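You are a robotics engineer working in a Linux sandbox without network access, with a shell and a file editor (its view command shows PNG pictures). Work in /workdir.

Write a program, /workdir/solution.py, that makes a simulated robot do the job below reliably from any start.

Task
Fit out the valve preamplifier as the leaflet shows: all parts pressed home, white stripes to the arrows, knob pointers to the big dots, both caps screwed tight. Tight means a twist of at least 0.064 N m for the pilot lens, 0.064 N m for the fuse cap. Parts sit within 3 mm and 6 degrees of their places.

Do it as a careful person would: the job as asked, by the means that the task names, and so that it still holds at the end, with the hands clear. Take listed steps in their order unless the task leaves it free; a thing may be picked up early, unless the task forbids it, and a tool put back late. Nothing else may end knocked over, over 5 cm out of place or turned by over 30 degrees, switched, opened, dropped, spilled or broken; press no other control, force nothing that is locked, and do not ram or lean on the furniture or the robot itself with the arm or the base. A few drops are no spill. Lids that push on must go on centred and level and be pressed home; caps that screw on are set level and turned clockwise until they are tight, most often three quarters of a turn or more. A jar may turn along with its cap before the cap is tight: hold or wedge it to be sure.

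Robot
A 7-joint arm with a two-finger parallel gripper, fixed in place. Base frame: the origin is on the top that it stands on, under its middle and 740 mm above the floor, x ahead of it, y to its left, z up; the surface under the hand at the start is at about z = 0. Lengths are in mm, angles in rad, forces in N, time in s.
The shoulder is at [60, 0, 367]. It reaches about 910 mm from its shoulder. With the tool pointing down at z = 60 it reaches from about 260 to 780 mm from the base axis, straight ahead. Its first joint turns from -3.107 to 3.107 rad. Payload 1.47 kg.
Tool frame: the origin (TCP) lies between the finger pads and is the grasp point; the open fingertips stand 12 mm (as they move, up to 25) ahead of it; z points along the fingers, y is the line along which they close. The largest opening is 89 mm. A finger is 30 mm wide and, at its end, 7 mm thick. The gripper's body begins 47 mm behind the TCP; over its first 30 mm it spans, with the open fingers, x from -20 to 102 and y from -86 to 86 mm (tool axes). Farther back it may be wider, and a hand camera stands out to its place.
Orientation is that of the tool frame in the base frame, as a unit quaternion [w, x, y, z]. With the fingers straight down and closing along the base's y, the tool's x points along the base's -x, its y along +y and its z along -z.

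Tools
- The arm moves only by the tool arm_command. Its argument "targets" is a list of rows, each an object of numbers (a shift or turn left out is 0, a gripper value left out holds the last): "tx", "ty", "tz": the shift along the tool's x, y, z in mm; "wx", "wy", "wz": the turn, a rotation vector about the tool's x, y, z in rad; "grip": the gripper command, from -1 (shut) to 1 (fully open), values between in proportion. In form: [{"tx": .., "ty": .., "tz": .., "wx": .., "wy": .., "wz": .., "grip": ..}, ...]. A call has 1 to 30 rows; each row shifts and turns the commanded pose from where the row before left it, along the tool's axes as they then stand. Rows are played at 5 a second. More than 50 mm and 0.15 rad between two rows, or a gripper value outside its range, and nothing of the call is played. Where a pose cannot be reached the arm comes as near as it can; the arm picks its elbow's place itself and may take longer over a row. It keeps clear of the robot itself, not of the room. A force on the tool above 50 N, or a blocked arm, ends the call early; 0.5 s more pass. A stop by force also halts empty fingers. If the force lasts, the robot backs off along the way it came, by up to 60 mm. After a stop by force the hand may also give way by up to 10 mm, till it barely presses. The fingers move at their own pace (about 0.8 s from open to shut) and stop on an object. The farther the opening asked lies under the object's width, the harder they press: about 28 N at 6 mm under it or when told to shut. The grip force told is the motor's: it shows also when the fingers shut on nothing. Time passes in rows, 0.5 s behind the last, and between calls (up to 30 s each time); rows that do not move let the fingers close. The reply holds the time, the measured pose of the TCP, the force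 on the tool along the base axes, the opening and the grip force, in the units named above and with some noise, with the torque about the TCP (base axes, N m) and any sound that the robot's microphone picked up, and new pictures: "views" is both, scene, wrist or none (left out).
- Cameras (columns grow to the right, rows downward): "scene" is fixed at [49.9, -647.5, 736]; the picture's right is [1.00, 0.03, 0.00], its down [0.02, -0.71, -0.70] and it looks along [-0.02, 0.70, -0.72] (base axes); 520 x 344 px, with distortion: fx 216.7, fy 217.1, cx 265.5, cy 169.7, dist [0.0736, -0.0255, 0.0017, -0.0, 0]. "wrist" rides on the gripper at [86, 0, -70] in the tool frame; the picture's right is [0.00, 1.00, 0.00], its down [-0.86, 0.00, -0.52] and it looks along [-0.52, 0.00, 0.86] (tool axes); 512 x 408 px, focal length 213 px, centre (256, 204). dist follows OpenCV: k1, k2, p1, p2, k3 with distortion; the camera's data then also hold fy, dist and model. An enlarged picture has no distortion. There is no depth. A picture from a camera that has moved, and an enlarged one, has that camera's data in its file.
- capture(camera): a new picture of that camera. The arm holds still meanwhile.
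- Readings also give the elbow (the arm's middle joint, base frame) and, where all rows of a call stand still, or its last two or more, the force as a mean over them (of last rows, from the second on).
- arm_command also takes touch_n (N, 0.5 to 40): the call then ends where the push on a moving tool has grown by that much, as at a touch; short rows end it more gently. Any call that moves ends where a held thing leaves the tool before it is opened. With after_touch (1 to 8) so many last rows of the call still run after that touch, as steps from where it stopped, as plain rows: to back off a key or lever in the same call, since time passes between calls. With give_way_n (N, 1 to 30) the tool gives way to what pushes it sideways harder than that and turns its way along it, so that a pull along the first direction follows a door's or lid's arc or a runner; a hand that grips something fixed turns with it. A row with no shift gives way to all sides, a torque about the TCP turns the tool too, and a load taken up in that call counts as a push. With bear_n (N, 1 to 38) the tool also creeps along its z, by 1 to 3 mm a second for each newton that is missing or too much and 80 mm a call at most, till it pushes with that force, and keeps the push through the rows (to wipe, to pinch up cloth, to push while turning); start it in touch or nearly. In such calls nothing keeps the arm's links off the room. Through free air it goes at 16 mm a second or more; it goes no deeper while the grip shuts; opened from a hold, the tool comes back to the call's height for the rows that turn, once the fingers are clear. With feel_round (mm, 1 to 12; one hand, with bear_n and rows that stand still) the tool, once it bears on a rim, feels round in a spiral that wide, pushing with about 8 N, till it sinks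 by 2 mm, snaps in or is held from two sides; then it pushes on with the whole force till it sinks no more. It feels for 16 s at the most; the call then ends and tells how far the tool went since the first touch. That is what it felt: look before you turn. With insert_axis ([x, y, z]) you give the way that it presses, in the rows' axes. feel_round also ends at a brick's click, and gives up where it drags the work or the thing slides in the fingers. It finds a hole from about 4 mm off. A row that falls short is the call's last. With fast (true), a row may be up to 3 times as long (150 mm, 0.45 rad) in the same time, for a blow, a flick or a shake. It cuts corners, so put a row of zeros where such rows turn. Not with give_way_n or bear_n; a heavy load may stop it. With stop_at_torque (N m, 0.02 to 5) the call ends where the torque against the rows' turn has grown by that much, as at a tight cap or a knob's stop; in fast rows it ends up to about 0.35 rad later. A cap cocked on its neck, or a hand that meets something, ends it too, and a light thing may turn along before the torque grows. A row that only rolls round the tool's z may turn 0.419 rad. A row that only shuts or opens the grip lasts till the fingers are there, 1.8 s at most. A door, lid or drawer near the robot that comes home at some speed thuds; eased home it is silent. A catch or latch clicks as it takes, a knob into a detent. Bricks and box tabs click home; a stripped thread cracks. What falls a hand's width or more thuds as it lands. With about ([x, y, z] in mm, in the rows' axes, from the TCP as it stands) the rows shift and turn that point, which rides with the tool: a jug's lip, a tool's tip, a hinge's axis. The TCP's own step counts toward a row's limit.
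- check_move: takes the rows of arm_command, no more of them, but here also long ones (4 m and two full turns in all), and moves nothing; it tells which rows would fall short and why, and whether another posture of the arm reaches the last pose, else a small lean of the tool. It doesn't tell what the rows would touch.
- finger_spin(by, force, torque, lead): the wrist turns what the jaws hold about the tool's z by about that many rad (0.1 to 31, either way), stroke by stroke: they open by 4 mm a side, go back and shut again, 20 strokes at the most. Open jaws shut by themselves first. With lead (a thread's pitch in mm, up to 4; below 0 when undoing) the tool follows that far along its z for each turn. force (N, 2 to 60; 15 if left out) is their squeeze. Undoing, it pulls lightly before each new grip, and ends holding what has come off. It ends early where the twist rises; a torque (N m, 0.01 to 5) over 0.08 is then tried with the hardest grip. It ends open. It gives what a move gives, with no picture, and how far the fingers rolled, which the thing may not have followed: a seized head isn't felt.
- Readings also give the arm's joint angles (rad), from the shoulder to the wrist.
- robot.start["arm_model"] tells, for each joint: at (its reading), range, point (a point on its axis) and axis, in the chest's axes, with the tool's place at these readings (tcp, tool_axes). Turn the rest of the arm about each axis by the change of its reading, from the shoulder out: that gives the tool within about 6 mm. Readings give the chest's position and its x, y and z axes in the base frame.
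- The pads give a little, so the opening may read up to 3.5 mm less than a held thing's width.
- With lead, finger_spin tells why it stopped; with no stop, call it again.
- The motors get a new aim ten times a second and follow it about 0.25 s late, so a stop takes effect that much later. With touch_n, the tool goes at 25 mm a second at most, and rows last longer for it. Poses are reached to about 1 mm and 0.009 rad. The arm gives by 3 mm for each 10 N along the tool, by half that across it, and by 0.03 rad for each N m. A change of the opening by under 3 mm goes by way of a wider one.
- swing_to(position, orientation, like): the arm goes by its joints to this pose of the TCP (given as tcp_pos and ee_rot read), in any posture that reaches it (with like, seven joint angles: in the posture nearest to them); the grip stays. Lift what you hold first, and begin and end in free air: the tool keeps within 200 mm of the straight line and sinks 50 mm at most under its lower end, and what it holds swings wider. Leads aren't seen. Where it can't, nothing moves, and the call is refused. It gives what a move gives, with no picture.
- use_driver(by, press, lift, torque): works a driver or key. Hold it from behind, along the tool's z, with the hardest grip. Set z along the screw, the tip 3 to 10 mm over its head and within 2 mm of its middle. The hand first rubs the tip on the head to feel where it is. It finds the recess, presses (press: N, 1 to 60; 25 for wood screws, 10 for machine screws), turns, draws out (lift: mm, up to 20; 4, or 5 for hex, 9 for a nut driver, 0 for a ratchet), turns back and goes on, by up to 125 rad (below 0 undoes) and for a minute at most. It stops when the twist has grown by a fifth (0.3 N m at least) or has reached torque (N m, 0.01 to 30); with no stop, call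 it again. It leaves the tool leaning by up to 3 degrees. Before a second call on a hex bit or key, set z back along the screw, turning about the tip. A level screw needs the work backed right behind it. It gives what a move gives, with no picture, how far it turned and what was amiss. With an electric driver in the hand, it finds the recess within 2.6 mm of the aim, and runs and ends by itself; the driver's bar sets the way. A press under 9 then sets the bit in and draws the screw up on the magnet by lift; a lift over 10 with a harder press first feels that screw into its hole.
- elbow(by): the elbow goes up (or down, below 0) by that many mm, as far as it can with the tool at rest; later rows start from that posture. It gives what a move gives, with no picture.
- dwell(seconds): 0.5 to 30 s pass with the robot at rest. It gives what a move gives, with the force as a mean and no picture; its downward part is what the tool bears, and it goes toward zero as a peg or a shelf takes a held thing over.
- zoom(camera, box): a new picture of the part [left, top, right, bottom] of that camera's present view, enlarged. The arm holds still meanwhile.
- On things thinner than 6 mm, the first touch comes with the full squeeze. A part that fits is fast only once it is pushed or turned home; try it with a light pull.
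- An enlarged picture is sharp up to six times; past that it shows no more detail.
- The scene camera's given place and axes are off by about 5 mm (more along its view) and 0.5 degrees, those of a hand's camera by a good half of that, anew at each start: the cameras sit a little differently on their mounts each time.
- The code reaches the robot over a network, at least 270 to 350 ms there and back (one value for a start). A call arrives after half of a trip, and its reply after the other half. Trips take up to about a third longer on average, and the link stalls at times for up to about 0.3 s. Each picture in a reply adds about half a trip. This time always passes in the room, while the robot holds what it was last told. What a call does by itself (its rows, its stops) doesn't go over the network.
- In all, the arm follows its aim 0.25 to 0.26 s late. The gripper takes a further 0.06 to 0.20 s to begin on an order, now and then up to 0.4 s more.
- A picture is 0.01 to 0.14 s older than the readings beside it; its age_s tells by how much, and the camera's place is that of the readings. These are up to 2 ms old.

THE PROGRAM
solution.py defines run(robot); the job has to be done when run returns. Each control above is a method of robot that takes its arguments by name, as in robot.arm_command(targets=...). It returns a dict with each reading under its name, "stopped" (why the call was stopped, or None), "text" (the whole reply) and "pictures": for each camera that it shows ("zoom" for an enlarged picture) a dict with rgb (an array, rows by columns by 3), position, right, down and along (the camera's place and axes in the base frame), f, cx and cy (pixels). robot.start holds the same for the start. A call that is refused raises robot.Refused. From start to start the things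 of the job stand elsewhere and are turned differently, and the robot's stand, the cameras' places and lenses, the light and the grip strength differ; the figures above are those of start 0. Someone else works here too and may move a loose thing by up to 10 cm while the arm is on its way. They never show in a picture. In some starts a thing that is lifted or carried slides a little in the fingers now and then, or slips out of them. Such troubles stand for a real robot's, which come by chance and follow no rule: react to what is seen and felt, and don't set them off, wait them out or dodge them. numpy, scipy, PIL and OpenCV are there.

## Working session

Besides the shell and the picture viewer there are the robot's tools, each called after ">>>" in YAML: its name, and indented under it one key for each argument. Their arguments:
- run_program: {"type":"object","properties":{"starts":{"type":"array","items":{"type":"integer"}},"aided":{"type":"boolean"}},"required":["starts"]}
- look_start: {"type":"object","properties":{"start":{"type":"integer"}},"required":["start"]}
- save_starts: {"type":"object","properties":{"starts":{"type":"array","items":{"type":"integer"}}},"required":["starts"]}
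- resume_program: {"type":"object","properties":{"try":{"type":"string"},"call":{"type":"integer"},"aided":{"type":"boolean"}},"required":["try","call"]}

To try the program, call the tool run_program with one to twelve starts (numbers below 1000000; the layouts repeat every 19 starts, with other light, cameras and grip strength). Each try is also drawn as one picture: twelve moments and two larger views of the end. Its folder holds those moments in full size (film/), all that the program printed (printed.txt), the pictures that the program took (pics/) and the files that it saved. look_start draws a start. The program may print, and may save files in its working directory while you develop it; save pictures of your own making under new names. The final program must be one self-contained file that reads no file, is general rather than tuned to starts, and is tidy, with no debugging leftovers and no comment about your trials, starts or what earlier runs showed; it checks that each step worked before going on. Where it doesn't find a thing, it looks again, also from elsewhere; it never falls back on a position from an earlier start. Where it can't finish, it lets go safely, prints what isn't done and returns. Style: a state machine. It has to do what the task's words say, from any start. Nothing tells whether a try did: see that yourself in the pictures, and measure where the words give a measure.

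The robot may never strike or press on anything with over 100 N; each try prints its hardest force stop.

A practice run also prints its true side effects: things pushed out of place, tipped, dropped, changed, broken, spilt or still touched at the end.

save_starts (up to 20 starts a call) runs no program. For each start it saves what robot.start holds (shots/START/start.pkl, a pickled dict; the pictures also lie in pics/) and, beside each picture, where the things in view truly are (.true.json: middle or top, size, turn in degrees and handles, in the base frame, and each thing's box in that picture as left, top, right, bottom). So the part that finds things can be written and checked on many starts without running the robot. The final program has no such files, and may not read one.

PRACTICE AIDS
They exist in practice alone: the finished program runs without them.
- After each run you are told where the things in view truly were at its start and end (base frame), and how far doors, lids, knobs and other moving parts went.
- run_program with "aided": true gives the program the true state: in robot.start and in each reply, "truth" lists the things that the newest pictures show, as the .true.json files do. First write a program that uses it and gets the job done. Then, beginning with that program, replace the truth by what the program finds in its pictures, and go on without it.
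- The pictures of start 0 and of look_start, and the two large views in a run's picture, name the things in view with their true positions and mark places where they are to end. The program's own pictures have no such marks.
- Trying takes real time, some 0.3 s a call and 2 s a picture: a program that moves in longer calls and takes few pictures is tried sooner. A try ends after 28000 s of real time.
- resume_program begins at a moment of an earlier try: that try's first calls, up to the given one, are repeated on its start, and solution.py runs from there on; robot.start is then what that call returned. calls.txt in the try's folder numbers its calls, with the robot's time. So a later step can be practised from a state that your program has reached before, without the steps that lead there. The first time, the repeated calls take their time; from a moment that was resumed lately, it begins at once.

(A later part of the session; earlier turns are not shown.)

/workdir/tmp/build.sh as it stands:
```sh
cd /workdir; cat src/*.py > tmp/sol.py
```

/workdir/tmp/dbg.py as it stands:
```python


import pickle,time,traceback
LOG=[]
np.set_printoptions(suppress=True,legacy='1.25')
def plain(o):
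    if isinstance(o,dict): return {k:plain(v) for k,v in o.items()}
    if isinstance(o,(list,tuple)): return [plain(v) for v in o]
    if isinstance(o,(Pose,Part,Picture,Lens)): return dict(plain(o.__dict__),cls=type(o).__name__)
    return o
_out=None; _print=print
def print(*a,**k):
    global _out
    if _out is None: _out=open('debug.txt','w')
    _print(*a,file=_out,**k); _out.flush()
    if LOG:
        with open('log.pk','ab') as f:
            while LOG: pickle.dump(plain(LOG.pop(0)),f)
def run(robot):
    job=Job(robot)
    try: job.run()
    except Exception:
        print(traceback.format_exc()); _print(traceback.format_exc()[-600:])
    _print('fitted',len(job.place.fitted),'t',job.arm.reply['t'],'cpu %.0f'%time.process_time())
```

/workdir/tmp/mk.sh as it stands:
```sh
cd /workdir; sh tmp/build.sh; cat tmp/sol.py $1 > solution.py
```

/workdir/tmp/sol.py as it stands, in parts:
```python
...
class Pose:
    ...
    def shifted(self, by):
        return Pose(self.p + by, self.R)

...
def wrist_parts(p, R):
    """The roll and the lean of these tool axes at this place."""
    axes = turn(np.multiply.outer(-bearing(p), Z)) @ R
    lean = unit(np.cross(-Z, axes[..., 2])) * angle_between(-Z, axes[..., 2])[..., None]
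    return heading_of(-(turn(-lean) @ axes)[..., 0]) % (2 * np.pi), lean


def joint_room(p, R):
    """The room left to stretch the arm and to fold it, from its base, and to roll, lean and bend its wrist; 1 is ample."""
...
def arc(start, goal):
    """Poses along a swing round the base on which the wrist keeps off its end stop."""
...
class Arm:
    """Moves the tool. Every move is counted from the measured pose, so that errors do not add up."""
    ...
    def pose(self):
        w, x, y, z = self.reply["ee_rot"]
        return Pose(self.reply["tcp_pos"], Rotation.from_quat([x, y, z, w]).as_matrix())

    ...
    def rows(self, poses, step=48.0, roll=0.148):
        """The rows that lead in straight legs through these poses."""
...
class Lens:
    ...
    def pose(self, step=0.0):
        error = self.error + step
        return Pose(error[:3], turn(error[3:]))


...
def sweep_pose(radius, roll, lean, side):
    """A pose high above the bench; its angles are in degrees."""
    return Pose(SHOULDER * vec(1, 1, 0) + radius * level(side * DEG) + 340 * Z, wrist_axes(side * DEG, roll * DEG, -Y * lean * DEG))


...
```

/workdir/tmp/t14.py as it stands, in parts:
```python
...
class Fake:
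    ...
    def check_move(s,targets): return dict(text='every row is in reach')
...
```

>>> run_program:
  starts: [3,1]

```text
start 3: the program ran to its end; ended at 1331 s after 711 calls; force stops 0; side effects: none; picture: runs/019_start3/film.png
truly, at the start (base frame, mm): preamplifier chassis middle [488.0, -177.0, 56.0], turned 180.0 degrees; cartridge fuse middle [274.0, 33.0, 16.0], turned -7.0 degrees; short glass valve middle [802.0, 8.0, 39.0], turned -166.0 degrees; short glass valve middle [692.0, 94.0, 39.0], turned 151.0 degrees; short glass valve middle [830.0, -249.0, 45.0], turned -17.0 degrees; tall glass valve middle [806.0, -339.0, 19.0], turned 100.0 degrees; tall glass valve middle [502.0, -334.0, 19.0], turned 67.0 degrees; rectifier glass valve middle [877.0, -42.0, 47.0], turned -114.0 degrees; input transformer middle [611.0, -337.0, 35.0], turned 133.0 degrees; output transformer middle [621.0, 75.0, 35.0], turned -109.0 degrees; valve shield middle [222.0, -235.0, 43.0], turned -164.0 degrees; valve shield middle [358.0, -334.0, 43.0], turned -142.0 degrees; valve shield middle [228.0, -465.0, 43.0], turned -89.0 degrees; pointer knob middle [165.0, -77.0, 10.0], turned 57.0 degrees; pointer knob middle [359.0, -23.0, 10.0], turned 63.0 degrees; pointer knob middle [493.0, 49.0, 10.0], turned -137.0 degrees
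truly, at the end (base frame, mm): preamplifier chassis middle [488.0, -177.0, 56.0], turned -180.0 degrees; short glass valve middle [488.0, -183.0, 95.0], turned 180.0 degrees; short glass valve middle [552.0, -183.0, 95.0], turned -180.0 degrees; short glass valve middle [424.0, -183.0, 95.0], turned -179.0 degrees; tall glass valve middle [548.0, -247.0, 109.0], turned 180.0 degrees; tall glass valve middle [616.0, -247.0, 109.0], turned 179.0 degrees; rectifier glass valve middle [480.0, -247.0, 103.0], turned 180.0 degrees; input transformer middle [616.0, -183.0, 91.0], turned 179.0 degrees; output transformer middle [360.0, -183.0, 91.0], turned -179.0 degrees; valve shield middle [552.0, -183.0, 97.0], turned -29.0 degrees; valve shield middle [488.0, -183.0, 97.0], turned -167.0 degrees; valve shield middle [424.0, -183.0, 97.0], turned 120.0 degrees; pointer knob middle [569.0, -111.0, 66.0], turned 178.0 degrees; pointer knob middle [461.0, -111.0, 66.0], turned 178.0 degrees; pointer knob middle [515.0, -111.0, 66.0], turned -179.0 degrees; pointer knob middle [407.0, -111.0, 66.0], turned 178.0 degrees
fitted 19 t 1330.5 cpu 180

start 1: the program ran to its end; ended at 2442 s after 4449 calls; force stops 0; side effects: none; picture: runs/019_start1/film.png
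truly, at the start (base frame, mm): preamplifier chassis middle [275.0, 390.0, 56.0], turned -90.0 degrees; short glass valve middle [135.0, 799.0, 39.0], turned -99.0 degrees; short glass valve middle [79.0, 652.0, 39.0], turned -76.0 degrees; short glass valve middle [434.0, 677.0, 39.0], turned 20.0 degrees; tall glass valve middle [90.0, 556.0, 19.0], turned -13.0 degrees; tall glass valve middle [111.0, 483.0, 19.0], turned 116.0 degrees; rectifier glass valve middle [401.0, 600.0, 47.0], turned -83.0 degrees; input transformer middle [259.0, 604.0, 41.0], turned -61.0 degrees; output transformer middle [101.0, 360.0, 35.0], turned -119.0 degrees; valve shield middle [429.0, 371.0, 43.0], turned -111.0 degrees; valve shield middle [231.0, 118.0, 43.0], turned -34.0 degrees; valve shield middle [318.0, 173.0, 43.0], turned 156.0 degrees; pointer knob middle [307.0, 88.0, 10.0], turned -135.0 degrees; pointer knob middle [411.0, -47.0, 10.0], turned 77.0 degrees; pointer knob middle [432.0, 165.0, 10.0], turned -25.0 degrees; pointer knob middle [280.0, -67.0, 10.0], turned 97.0 degrees
truly, at the end (base frame, mm): preamplifier chassis middle [275.0, 390.0, 56.0], turned -90.0 degrees; cartridge fuse middle [151.0, 128.0, 16.0], turned 73.0 degrees; short glass valve middle [135.0, 799.0, 39.0], turned -99.0 degrees; short glass valve middle [79.0, 652.0, 39.0], turned -76.0 degrees; short glass valve middle [434.0, 677.0, 39.0], turned 20.0 degrees; tall glass valve middle [90.0, 556.0, 19.0], turned -13.0 degrees; tall glass valve middle [111.0, 483.0, 19.0], turned 116.0 degrees; rectifier glass valve middle [401.0, 600.0, 47.0], turned -83.0 degrees; input transformer middle [259.0, 604.0, 41.0], turned -61.0 degrees; output transformer middle [101.0, 360.0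, 35.0], turned -119.0 degrees; valve shield middle [429.0, 371.0, 43.0], turned -111.0 degrees; valve shield middle [231.0, 118.0, 43.0], turned -34.0 degrees; valve shield middle [318.0, 173.0, 43.0], turned 156.0 degrees; pointer knob middle [411.0, -47.0, 10.0], turned 77.0 degrees; pointer knob middle [432.0, 165.0, 10.0], turned -25.0 degrees; pilot lens middle [413.0, 90.0, 16.0], turned 96.0 degrees
fitted 0 t 2441.7 cpu 700
```

```bash
cd /workdir; cat runs/019_start3/debug.txt | cut -c1-260 | head -150
```

```text
== left power valve t 130
 study power valve [ 500.8 -333.8   19.1] [-0.92  0.4   0.01] merit 0.38 share 0.79 mark 0.74 views 2
 plan 2.2 seat slant 60 gap 7.0 w 36.8
 still there: share 0.76 moved [ 0.2  0.4 -0.2]
 take miss [-0.5 -0.7 -1. ] width 36.5 force [-0.5 -0.1  3.2]
 in hand: share 0.69 moved [-0.1 -0.  -0. ] turned 0.1
 chassis True [0.65 0.18 0.  ]
 put miss [-0.4 -1.2 16.1] -> [0.4 0.2 0.4] [-0.4 -0.5  1.6] True
 seated: share 0.82 [ 0.1 -0.   0.4] mark -0.8 0.57
== right power valve t 184
 study power valve [ 805.5 -339.1   19. ] [-0.98 -0.18  0.01] merit 0.40 share 0.73 mark 0.82 views 2
 plan 1.6 seat slant 45 gap 7.0 w 36.8
 still there: share 0.65 moved [ 0.2  0.3 -2. ]
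 take miss [ 0.8 -0.   0.6] width 36.3 force [ 0.9 -0.7  0.1]
 in hand: share 0.71 moved [-0.  -0.   0.2] turned 0.2
 chassis True [-0.07  0.08  0.  ]
 put miss [ 0.5  0.1 16.3] -> [-0.1 -0.2  0.5] [ 0.1 -0.9  0.4] True
 seated: share 0.86 [ 0.  -0.   0.6] mark -0.1 0.72
== rectifier t 238
 study rectifier [876.8 -42.4  46.5] [-0.  0.  1.] merit 0.49 share 0.67 mark 0.61 views 2
 plan 0.8 seat slant 30 gap 7.0 w 28
 still there: share 0.62 moved [-0.8  0.1 -0. ]
 take miss [ 0.1 -0.5  0.6] width 30.9 force [-0.8 -0.4  1.5]
 in hand: share 0.70 moved [ 0.1 -0.   0.1] turned 0.2
 chassis True [-0.2  -0.14 -0.  ]
 put miss [ 0.2  0.1 15.9] -> [0.1 0.1 0.3] [-0.1  0.4  0.7] True
 seated: share 0.74 [-0.   0.   4.8] mark 0.0 0.00
== left pre valve t 290
 study pre valve [691.8  94.6  38.5] [0. 0. 1.] merit 0.44 share 0.83 mark 0.77 views 2
 plan 0.0 seat slant 0 gap 7.0 w 28
 still there: share 0.66 moved [-0.2 -0.7 -0. ]
 take miss [-0.7 -0.1 -1.1] width 28.2 force [ 0.4 -0.5  0.5]
 in hand: share 0.62 moved [-0. -0. -0.] turned 0.0
 chassis True [-0.22 -0.33 -0.  ]
 put miss [-0.7 -0.1 15.2] -> [0.1 0.7 0.1] [ 1.  -0.1  0. ] True
 seated: share 0.83 [ 0.  -0.   0.4] mark 1.1 0.55
== middle pre valve t 340
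 study pre valve [801.8   7.6  38.4] [-0.  0.  1.] merit 0.50 share 0.72 mark 0.77 views 2
 plan 0.3 seat slant 15 gap 7.0 w 28
 still there: share 0.74 moved [-0.6  0.4 -0. ]
 take miss [ 0.1 -0.5 -0.5] width 27.9 force [ 0.1  0.6 -0.4]
 in hand: share 0.69 moved [-0.1 -0.  -0.1] turned 0.1
 chassis True [0.01 0.46 0.  ]
 put miss [ 1.3 -0.2 16. ] -> [-0.2 -0.3 -0.1] [-0.5 -0.8  1.2] True
 seated: share 0.80 [-0.1 -0.1  0.2] mark -132.7 0.04
== right pre valve t 388
 study pre valve [ 829.7 -249.2   45.1] [-0. -0.  1.] merit 0.42 share 0.75 mark 0.54 views 2
 plan 1.4 seat slant 45 gap 7.0 w 28
 still there: share 0.74 moved [ 0.2 -0.1  0. ]
 take miss [-0.2  0.2 -0.5] width 27.8 force [-0.3 -0.2  0.2]
 in hand: share 0.65 moved [-0.   0.   0.1] turned 0.1
 chassis True [ 0.27 -0.7   0.  ]
 put miss [ 0.4 -0.5 16.2] -> [0.3 0.4 0.7] [-0.9 -0.5  0.4] True
 seated: share 0.88 [-0.   0.1  0.2] mark -77.4 0.06
== left shield t 446
 study shield [ 221.2 -235.2   43.4] [ 0. -0.  1.] merit 0.59 share 0.73 mark 1.00 views 2
 plan 0.8 seat slant 0 gap 7.0 w 39.4
 still there: share 0.58 moved [ 0.7 -0.1 -0. ]
 take miss [-0.  -0.   0.3] width 38.2 force [-0.4  0.1  0.7]
 in hand: share 0.68 moved [-0.3 -0.  -0.1] turned 0.3
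 chassis True [-0.45  0.26 -0.  ]
 put miss [-0.3 -0.5 17.4] -> [-0.2 -0.3 -0.5] [-0.2  0.6  0.5] True
 seated: share 0.71 [-0.  -0.1 -1. ] mark 0.0 0.00
== middle shield t 503
 study shield [ 357.8 -333.5   43.1] [-0.  0.  1.] merit 0.51 share 0.70 mark 1.00 views 2
 plan 0.7 seat slant 0 gap 7.0 w 39.4
 still there: share 0.69 moved [-0.1 -0.9 -0. ]
 take miss [ 0.2 -0.7  0.1] width 38.4 force [-0.6 -0.6 -0.4]
 in hand: share 0.85 moved [-0.3 -0.  -0. ] turned 0.4
 chassis True [0.18 0.02 0.  ]
 put miss [-0.3  0.1 17.2] -> [ 0.1 -0.5 -0.8] [-1.3 -0.4  0.4] True
 seated: share 0.74 [-0.  -0.  -0.8] mark 0.0 0.00
== right shield t 563
 study shield [ 227.6 -464.9   43.2] [0. 0. 1.] merit 0.47 share 0.66 mark 1.00 views 2
== right shield t 573
 study shield [ 227.4 -465.4   43.1] [ 0. -0.  1.] merit 0.55 share 0.66 mark 1.00 views 2
 plan 0.9 seat slant 15 gap 7.0 w 39.4
 still there: share 0.69 moved [ 0.5 -0.  -0. ]
 take miss [0.5 0.2 0.6] width 38.8 force [ 0.1  0.  -0.4]
 in hand: share 0.38 moved [-0.2  0.  -0.2] turned 0.1
 chassis True [-0.   -0.04  0.  ]
 put miss [-0.6 -0.2 17.1] -> [ 0.3  0.3 -0.8] [-0.2  0.   0.6] True
 seated: share 0.70 [-0.  -0.1 -0.6] mark 0.0 0.00
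== input transformer t 648
 study input transformer [ 611.7 -335.9   35. ] [0. 0. 1.] merit 0.54 share 0.62 mark 0.67 views 2
 plan 0.3 seat slant 0 gap 7.0 w 34.8
 still there: share 0.62 moved [-0.5 -0.5 -0. ]
 take miss [ 0.9  0.1 -0.4] width 34.8 force [-0.1  0.8 -0.5]
 in hand: share 0.41 moved [ 0.2 -0.   0.3] turned 0.2
 chassis True [ 0.09 -0.04 -0.  ]
 put miss [ 1.   0.1 16.2] -> [ 0.3  0.8 -0.3] [ 4.3 -0.1 -2.3] True
 seated: share 0.80 [ 0.  -0.  -0.8] mark -0.7 0.57
== output transformer t 702
 study output transformer [620.1  74.5  34.9] [0. 0. 1.] merit 0.60 share 0.64 mark 0.65 views 2
 plan 0.3 seat slant 0 gap 7.0 w 34.8
 still there: share 0.63 moved [ 0.5 -0.2 -0. ]
 take miss [-0.1  0.6  0.1] width 35.0 force [ 0.4 -0.4  0.3]
 in hand: share 0.57 moved [-0.1  0.  -0. ] turned 0.2
 chassis True [0.13 0.18 0.  ]
 put miss [-0.1  0.8 15.7] -> [ 0.2  0.2 -0.1] [ 1.   1.3 -1.4] True
 seated: share 0.75 [ 0.2  0.  -0.5] mark 0.0 0.00
== gain knob t 753
 study black knob [164.1 -77.   10.2] [-0.  0.  1.] merit 0.58 share 0.64 mark 0.70 views 2
 plan 1.4 seat slant 30 gap 7.0 w 22
 still there: share 0.68 moved [-0.3 -0.5 -0. ]
 take miss [0.1 0.1 0.1] width 21.9 force [0.  0.7 0.3]
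 in hand: share 0.69 moved [-0.2 -0.  -0.1] turned 0.2
 chassis True [-0.03 -0.06 -0.  ]
 put miss [ 1.   0.5 16.1] -> [ 0.3 -0.3 -0. ] [-0.3 -1.7  0.2] True
 seated: share 0.77 [-0.  -0.  -0.3] mark 0.6 0.66
== bass knob t 800
 study red knob [492.6  49.1  10.2] [ 0. -0.  1.] merit 0.62 share 0.64 mark 0.74 views 2
 plan 0.3 seat slant 0 gap 7.0 w 22
 still there: share 0.74 moved [-0.4 -0.2  0. ]
 take miss [ 0.1  0.2 -0.1] width 21.4 force [0.  0.3 0. ]
 in hand: share 0.69 moved [-0.1  0.  -0. ] turned 0.0
 chassis True [-0.39 -0.11 -0.  ]
 put miss [-0.4 -0.3 15.8] -> [ 0.4 -0.1 -0.1] [-0.2  1.2  0.9] True
 seated: share 0.90 [ 0.1 -0.1  0.2] mark 1.9 0.77
== treble knob t 844
 study red knob [359.  -22.5  10.2] [0. 0. 1.] merit 0.61 share 0.67 mark 0.68 views 2
 plan 0.5 seat slant 0 gap 7.0 w 22
 still there: share 0.61 moved [ 0.1  0.1 -0. ]
 take miss [ 0.7 -0.5 -0.1] width 21.5 force [0.8 0.3 1.3]
 in hand: share 0.53 moved [-0.2 -0.  -0.1] turned 0.0
 chassis True [-0.18  0.11  0.  ]
 put miss [ 0.  -1.3 15.3] -> [ 0.7 -0.2 -0.4] [0.1 0.1 0. ] True
 seated: share 0.86 [ 0.1 -0.   0.2] mark -0.8 0.77
== level knob t 890
 study black knob [  43.4 -235.6   10.2] [0. 0. 1.] merit 0.50 share 0.55 mark 0.43 views 2
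 plan 0.5 seat slant 15 gap 7.0 w 22
 still there: share 0.55 moved [0.3 0.8 0. ]
 take miss [ 0.  -0.3 -0.6] width 22.1 force [ 0.2 -0.1  0.2]
 in hand: share 0.54 moved [-0.2 -0.  -0.2] turned 0.1
 chassis True [ 0.22 -0.37 -0.  ]
 put miss [-0.2  0.4 16.3] -> [ 0.6  0.3 -0. ] [1.8 0.4 0.7] True
 seated: share 0.76 [ 0.   0.  -0.4] mark -4.4 0.64
== bulb t 938
 study bulb [ 200.8 -286.4   14. ] [0. 0. 1.] merit 0.35 share 0.58 mark 1.00 views 2
 plan 0.6 seat slant 0 gap 7.0 w 11.0
 still there: share 0.88 moved [0.9 0.5 0. ]
 take miss [-0.2 -0.1 -0.4] width 10.5 force [ 0.   1.  -0.4]
 in hand: share 0.47 moved [ 0. -0. -0.] turned 0.0
 chassis True [ 0.02  0.39 -0.  ]
 put miss [-0.4  0.9 17.4] -> [ 0.6  0.1 -0.5] [-0.2  1.1  0.2] True
 seated: share 0.86 [ 0.  -0.   0.9] mark 0.0 0.00
== fuse t 990
 study fuse [273.2  32.8  16. ] [-0.  0.  1.] merit 0.19 share 0.82 mark 1.00 views 2
 plan 0.6 seat slant 15 gap 7.0 w 6
 still there: share 0.93 moved [-0.1 -0.1  0. ]
```

```bash
cd /workdir
tail -n +150 runs/019_start3/debug.txt | cut -c1-420; echo; cut -c1-160 runs/019_start1/debug.txt | head -20; sed -n 100,125p runs/019_start1/calls.txt | cut -c1-150
```

```text
 still there: share 0.93 moved [-0.1 -0.1  0. ]
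 take miss [0.4 0.5 0.4] width 6.3 force [0.6 0.6 0.2]
 in hand: share 0.60 moved [-0.2 -0.  -0.2] turned 0.1
 chassis True [ 0.08 -0.87  0.  ]
 put miss [ 0.4 -1.1 15.3] -> [ 0.7  0.5 11.1] [ 0.2 -0.6  0.4] False felt -> [ 0.1  0.7 -5.1] [ 0.  -0.6  0.9] False stopped in row 3: it sank and bears again, or is held from two sides; the commanded pose is now the measured one
 pressed [ 0.5  0.1 -0.3] [-0.1 -0.9  5.4]
 seated: share 0.64 [-0.   0.   0.1] mark 0.0 0.00
== pilot lens t 1061
 study lens [ 266.4 -158.1   16. ] [-0. -0.  1.] merit 0.57 share 0.71 mark 1.00 views 2
 plan 1.7 [559.  62.   0.] slant 15 gap 7.0 w 24.8
 still there: share 0.86 moved [0.8 0.9 0. ]
 take miss [-0.   0.1  0.5] width 23.8 force [ 0.1 -0.2  0.5]
 in hand: share 0.42 moved [-0.2 -0.  -0.2] turned 0.1
 put miss [-0.3 -0.5  1.9] -> [0.7 0.  0.7] [-0.1  0.3  0.4] False
== pilot lens t 1106
 study lens [559.5  62.8  16. ] [-0.  0.  1.] merit 0.59 share 0.62 mark 1.00 views 2
 plan 2.0 seat slant 0 gap 7.0 w 24.8
 still there: share 0.82 moved [-0.4  0.1  0. ]
 take miss [-0.2 -0.6  0.5] width 24.7 force [0.  0.5 0.7]
 in hand: share 0.88 moved [-0.1  0.  -0.1] turned 0.1
 chassis True [ 0.14  0.99 -0.  ]
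 put miss [-0.1  0.2 23.5] -> [-0.6 -0.2  4.8] [-0.8 -1.7  0.2] False
 spin [ 622.8 -110.4  103.3] t: 1171.5 tcp_pos: [622.8, -110.4, 103.3] ee_rot: [-0.002, 0.841, -0.542, 0.0] ft_force: [-1.4, 0.1, 0.2] mean force: [0.09, 0.11, -0.09] moment: [0.01, 0.01, -0.02] width: 37.5 grip_force: 0.1 joint angles: [-0.131, 0.658, -0.072, 1.801, 0.075, 0.682, 0.899] elbow: [278.6, -35.8, 568.4] chest posit
 spin [ 622.5 -109.7  102.2] t: 1201.2 tcp_pos: [622.5, -109.7, 102.2] ee_rot: [0.004, -0.137, 0.991, 0.0] ft_force: [0.2, 0.6, 0.0] mean force: [0.07, -0.03, -0.4] moment: [0.0, 0.03, 0.01] width: 37.5 grip_force: 0.0 joint angles: [0.241, 0.731, -0.487, 1.785, 0.485, 0.738, 2.361] elbow: [290.5, 30.2, 553.6] chest position: [
 spin [ 622.7 -110.6  102.4] t: 1221.9 tcp_pos: [622.7, -110.6, 102.4] ee_rot: [-0.002, 0.994, -0.111, 0.001] ft_force: [-0.1, 0.2, -0.3] mean force: [0.04, 0.07, -0.04] moment: [0.0, 0.01, 0.0] width: 37.5 grip_force: 0.1 joint angles: [-0.211, 0.66, 0.017, 1.799, -0.012, 0.681, 0.035] elbow: [275.0, -41.8, 565.1] chest positi
 seated: share 0.89 [-0.  -0.1 -1.7] mark 0.0 0.00
== fuse cap t 1226
 study fuse cap [ 265.4 -310.4   12.1] [ 0. -0.  1.] merit 0.64 share 0.73 mark 1.00 views 2
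 plan 1.0 seat slant 0 gap 7.0 w 23.0
 still there: share 0.90 moved [ 0.7  0.3 -0. ]
 take miss [-0.1 -0.3  1. ] width 22.7 force [ 0.6 -0.4  1.4]
 in hand: share 0.92 moved [-0.4  0.  -0.4] turned 0.1
 chassis True [-0.32 -1.48  0.  ]
 put miss [ 0.3  0.  19.3] -> [ 0.1 -0.2  1.2] [-1.1 -0.2  0.9] False
 spin [ 353.  -110.6  101.6] t: 1298.5 tcp_pos: [353.0, -110.6, 101.6] ee_rot: [-0.003, 0.838, -0.545, -0.004] ft_force: [-0.2, 0.4, -0.4] mean force: [-0.29, -0.1, -0.16] moment: [-0.01, -0.06, -0.02] width: 34.8 grip_force: 0.0 joint angles: [1.414, -0.244, -1.927, 2.766, -0.658, 0.368, 1.257] elbow: [97.1, -93.4, 644.4] ches
 spin [ 352.9 -110.6  100.1] t: 1324.4 tcp_pos: [352.9, -110.6, 100.1] ee_rot: [-0.003, 0.709, -0.705, -0.003] ft_force: [-0.5, 0.3, 0.2] mean force: [-0.27, 0.06, 0.06] moment: [0.0, -0.01, -0.02] width: 35.5 grip_force: 0.0 joint angles: [1.449, -0.234, -1.962, 2.772, -0.642, 0.351, 1.656] elbow: [95.9, -96.2, 646.5] chest po
 seated: share 0.97 [ 0.   0.  -1.8] mark 0.0 0.00
All parts are fitted.

== left power valve t 128
 study power valve [112.2 483.2  18.6] [-0.9  -0.44 -0.01] merit 0.37 share 0.73 mark 0.74 views 1
== left power valve t 133
 study power valve [111.2 483.1  17.6] [-0.9  -0.44 -0.01] merit 0.38 share 0.64 mark 0.76 views 1
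== left power valve t 180
 study power valve [110.5 482.8  18. ] [-0.89 -0.45  0.02] merit 0.38 share 0.76 mark 0.74 views 1
== left power valve t 224
 study power valve [112.3 482.8  19.7] [-0.9  -0.44  0.01] merit 0.37 share 0.74 mark 0.76 views 1
== left power valve t 268
 study power valve [112.1 483.3  18.6] [-0.9  -0.44 -0.01] merit 0.36 share 0.72 mark 0.75 views 1
== left power valve t 309
 study power valve [111.  483.1  17.5] [-0.9  -0.44 -0.01] merit 0.33 share 0.65 mark 0.75 views 1
== right power valve t 348
 study power valve [110.8 483.2  18.3] [-0.89 -0.45  0.02] merit 0.37 share 0.78 mark 0.77 views 1
== right power valve t 390
 study power valve [115.4 483.4  22.1] [-0.9  -0.43 -0.04] merit 0.34 share 0.64 mark 0.73 views 1
== right power valve t 436
 study power valve [110.8 482.9  17.9] [-0.89 -0.45  0.02] merit 0.37 share 0.76 mark 0.74 views 1
== right power valve t 480
 study power valve [113.8 483.4  20.5] [-0.9  -0.43 -0.03] merit 0.35 share 0.64 mark 0.75 views 1
100 142.3 s check_move
101 142.6 s check_move
102 143.1 s check_move
103 143.5 s check_move
104 144.3 s check_move
105 144.8 s check_move
106 145.2 s check_move
107 145.5 s check_move
108 146.0 s check_move
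109 146.4 s check_move
110 146.8 s check_move
111 147.2 s check_move
112 147.7 s check_move
113 148.0 s check_move
114 148.4 s check_move
115 148.8 s check_move
116 154.1 s check_move
117 154.5 s check_move
118 155.0 s check_move
119 155.5 s check_move
120 156.0 s check_move
121 156.6 s check_move
122 157.0 s check_move
123 157.5 s check_move
124 158.1 s check_move
125 158.6 s check_move
```

View /workdir/runs/019_start3/film.png

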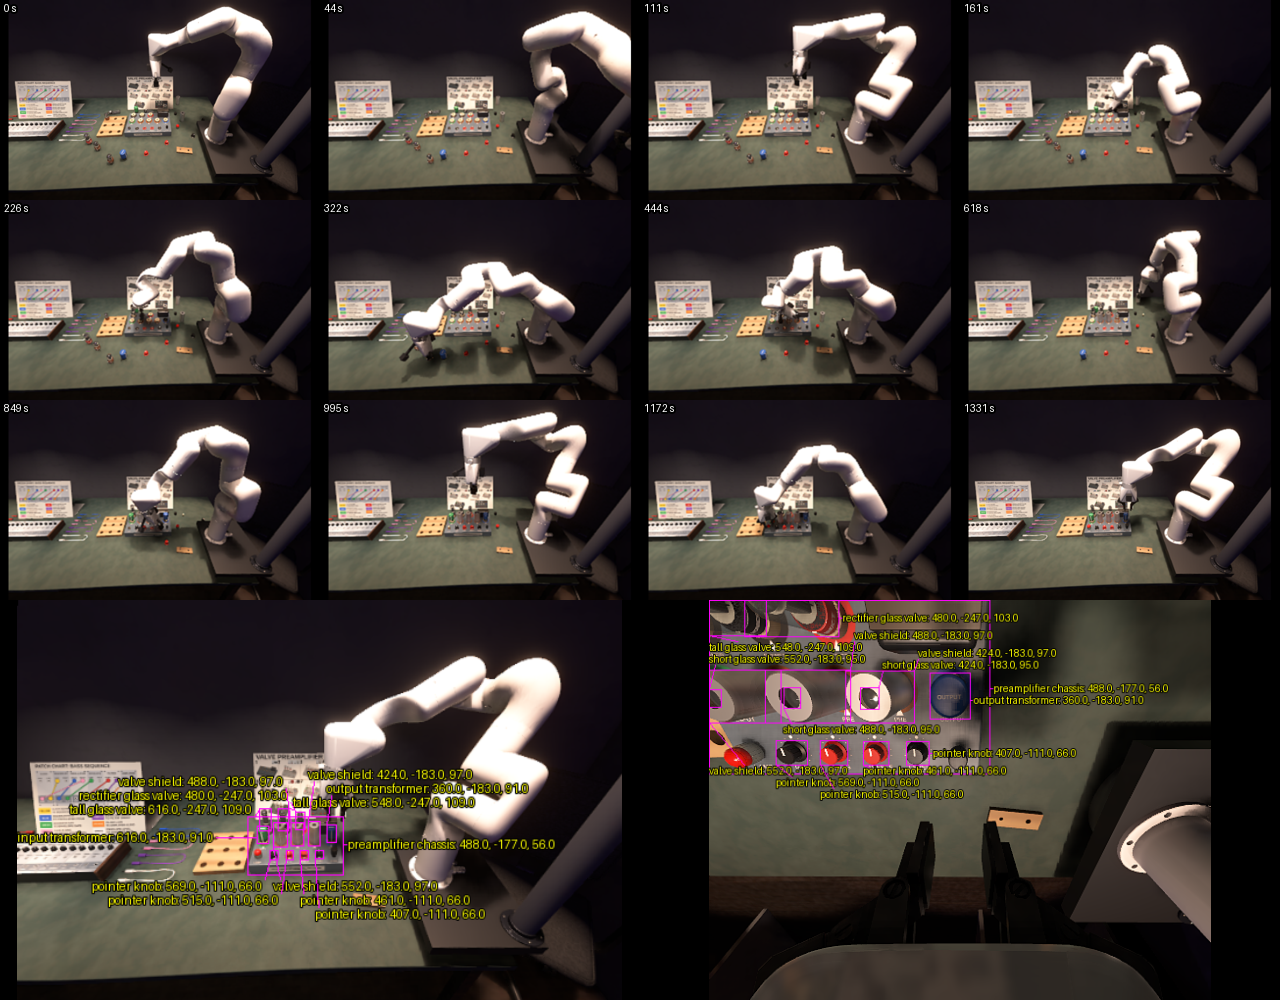

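```bash
cd /workdir && sed -n 60,100p runs/019_start1/calls.txt | cut -c1-100 | tr '\n' ';'; cat > tmp/e8.py <<'E'
LOG=[]
def run(robot):
    arm=Arm(robot); print(arm.reply['joint angles'],arm.reply['elbow'],arm.pose.p,wrist_parts(arm.pose.p,arm.pose.R),joint_room(arm.pose.p,arm.pose.R))
    for g in (arm.pose.shifted(Z*30),sweep_pose(420,180,0,80),sweep_pose(500,100,0,60).shifted(-Z*150)):
        poses=[arm.pose]+arc(arm.pose,g)
        print(robot.check_move(targets=arm.rows(poses[-28:],4000,3.2))['text'][:700])
E
sh tmp/mk.sh tmp/e8.py
```

```text
60 106.3 s arm_command;61 106.7 s zoom;62 107.3 s check_move;63 110.8 s arm_command;64 111.1 s zoom;65 111.7 s check_move;66 114.4 s arm_command;67 114.7 s zoom;68 115.3 s check_move;69 121.6 s arm_command;70 122.0 s zoom;71 122.7 s check_move;72 124.4 s arm_command;73 124.8 s zoom;74 125.3 s check_move;75 127.9 s arm_command;76 128.2 s zoom;77 129.4 s check_move;78 132.7 s arm_command;79 133.1 s zoom;80 134.0 s check_move;81 134.3 s check_move;82 134.7 s check_move;83 135.1 s check_move;84 135.6 s check_move;85 136.0 s check_move;86 136.3 s check_move;87 136.7 s check_move;88 137.2 s check_move;89 137.6 s check_move;90 138.1 s check_move;91 138.5 s check_move;92 139.2 s check_move;93 139.6 s check_move;94 139.9 s check_move;95 140.4 s check_move;96 140.7 s check_move;97 141.1 s check_move;98 141.5 s check_move;99 141.9 s check_move;100 142.3 s check_move;
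```

>>> resume_program:
  try: "019_start1"
  call: 101

```text
start 1: the program ran to its end; ended at 140 s after 3 calls; force stops 0; side effects: none; picture: runs/020_start1/film.png
truly, at the start (base frame, mm): preamplifier chassis middle [275.0, 390.0, 56.0], turned -90.0 degrees; short glass valve middle [135.0, 799.0, 39.0], turned -99.0 degrees; short glass valve middle [79.0, 652.0, 39.0], turned -76.0 degrees; short glass valve middle [434.0, 677.0, 39.0], turned 20.0 degrees; tall glass valve middle [90.0, 556.0, 19.0], turned -13.0 degrees; tall glass valve middle [111.0, 483.0, 19.0], turned 116.0 degrees; rectifier glass valve middle [401.0, 600.0, 47.0], turned -83.0 degrees; input transformer middle [259.0, 604.0, 41.0], turned -61.0 degrees; output transformer middle [101.0, 360.0, 35.0], turned -119.0 degrees; valve shield middle [429.0, 371.0, 43.0], turned -111.0 degrees; valve shield middle [231.0, 118.0, 43.0], turned -34.0 degrees; valve shield middle [318.0, 173.0, 43.0], turned 156.0 degrees; pointer knob middle [307.0, 88.0, 10.0], turned -135.0 degrees; pointer knob middle [411.0, -47.0, 10.0], turned 77.0 degrees; pointer knob middle [432.0, 165.0, 10.0], turned -25.0 degrees; pointer knob middle [280.0, -67.0, 10.0], turned 97.0 degrees
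truly, at the end (base frame, mm): preamplifier chassis middle [275.0, 390.0, 56.0], turned -90.0 degrees; cartridge fuse middle [151.0, 128.0, 16.0], turned 73.0 degrees; short glass valve middle [135.0, 799.0, 39.0], turned -99.0 degrees; short glass valve middle [79.0, 652.0, 39.0], turned -76.0 degrees; short glass valve middle [434.0, 677.0, 39.0], turned 20.0 degrees; tall glass valve middle [90.0, 556.0, 19.0], turned -13.0 degrees; tall glass valve middle [111.0, 483.0, 19.0], turned 116.0 degrees; rectifier glass valve middle [401.0, 600.0, 47.0], turned -83.0 degrees; input transformer middle [259.0, 604.0, 41.0], turned -61.0 degrees; output transformer middle [101.0, 360.0, 35.0], turned -119.0 degrees; valve shield middle [429.0, 371.0, 43.0], turned -111.0 degrees; valve shield middle [231.0, 118.0, 43.0], turned -34.0 degrees; pointer knob middle [411.0, -47.0, 10.0], turned 77.0 degrees; pointer knob middle [432.0, 165.0, 10.0], turned -25.0 degrees; pilot lens middle [413.0, 90.0, 16.0], turned 96.0 degrees; fuse cap middle [474.0, 49.0, 12.0], turned -78.0 degrees
[3.061, -1.251, -1.716, 2.147, -1.042, 1.112, 1.372] [344.8, 29.1, 455.7] [163.7 443.5 147.5] (np.float64(2.3199960717519734), array([ 0.34860346,  0.04225729, -0.        ])) [4.84920736 5.36879264 6.06527134 4.13928514 0.99871632 1.25470499]
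every row is in reach
every row is in reach
every row is in reach
```

```bash
cd /workdir && stat -c '%y %n' runs/019_start3/debug.txt runs/019_start3/solution.py runs/019_start3/log.pk runs/019_start1/debug.txt; du -sh runs/019_start3 runs; df -h . | tail -1; awk '{print $4}' runs/019_start3/calls.txt | sort | uniq -c; grep -h -o "it turned.*\|rolled.*" -r runs/012*/printed.txt | head -5 | cut -c1-400
```

```text
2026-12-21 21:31:11.026421429 +0000 runs/019_start3/debug.txt
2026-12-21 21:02:57.313476394 +0000 runs/019_start3/solution.py
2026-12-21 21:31:11.026421429 +0000 runs/019_start3/log.pk
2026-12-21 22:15:10.674512403 +0000 runs/019_start1/debug.txt
69M	runs/019_start3
937M	runs
/dev/vda        252G  2.5G   79G   3% /
    432 arm_command
    107 check_move
      5 finger_spin
      3 swing_to
    164 zoom
```

```bash
cd /workdir && ls && wc -l src/* && cat tmp/mk.sh tmp/build.sh tmp/dbg.py
```

```text
pics
runs
shots
solution.py
src
start0
tmp
  114 src/00_head.py
  143 src/10_arm.py
  117 src/15_solids.py
  199 src/20_vision.py
  198 src/25_fixtures.py
  143 src/30_parts.py
  172 src/35_finding.py
  141 src/45_workplace.py
  183 src/50_grips.py
  124 src/60_pilot.py
  118 src/65_eye.py
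  241 src/70_job.py
 1893 total
cd /workdir; sh tmp/build.sh; cat tmp/sol.py $1 > solution.py
cd /workdir; cat src/*.py > tmp/sol.py


import pickle,time,traceback
LOG=[]
np.set_printoptions(suppress=True,legacy='1.25')
def plain(o):
    if isinstance(o,dict): return {k:plain(v) for k,v in o.items()}
    if isinstance(o,(list,tuple)): return [plain(v) for v in o]
    if isinstance(o,(Pose,Part,Picture,Lens)): return dict(plain(o.__dict__),cls=type(o).__name__)
    return o
_out=None; _print=print
def print(*a,**k):
    global _out
    if _out is None: _out=open('debug.txt','w')
    _print(*a,file=_out,**k); _out.flush()
    if LOG:
        with open('log.pk','ab') as f:
            while LOG: pickle.dump(plain(LOG.pop(0)),f)
def run(robot):
    job=Job(robot)
    try: job.run()
    except Exception:
        print(traceback.format_exc()); _print(traceback.format_exc()[-600:])
    _print('fitted',len(job.place.fitted),'t',job.arm.reply['t'],'cpu %.0f'%time.process_time())
```

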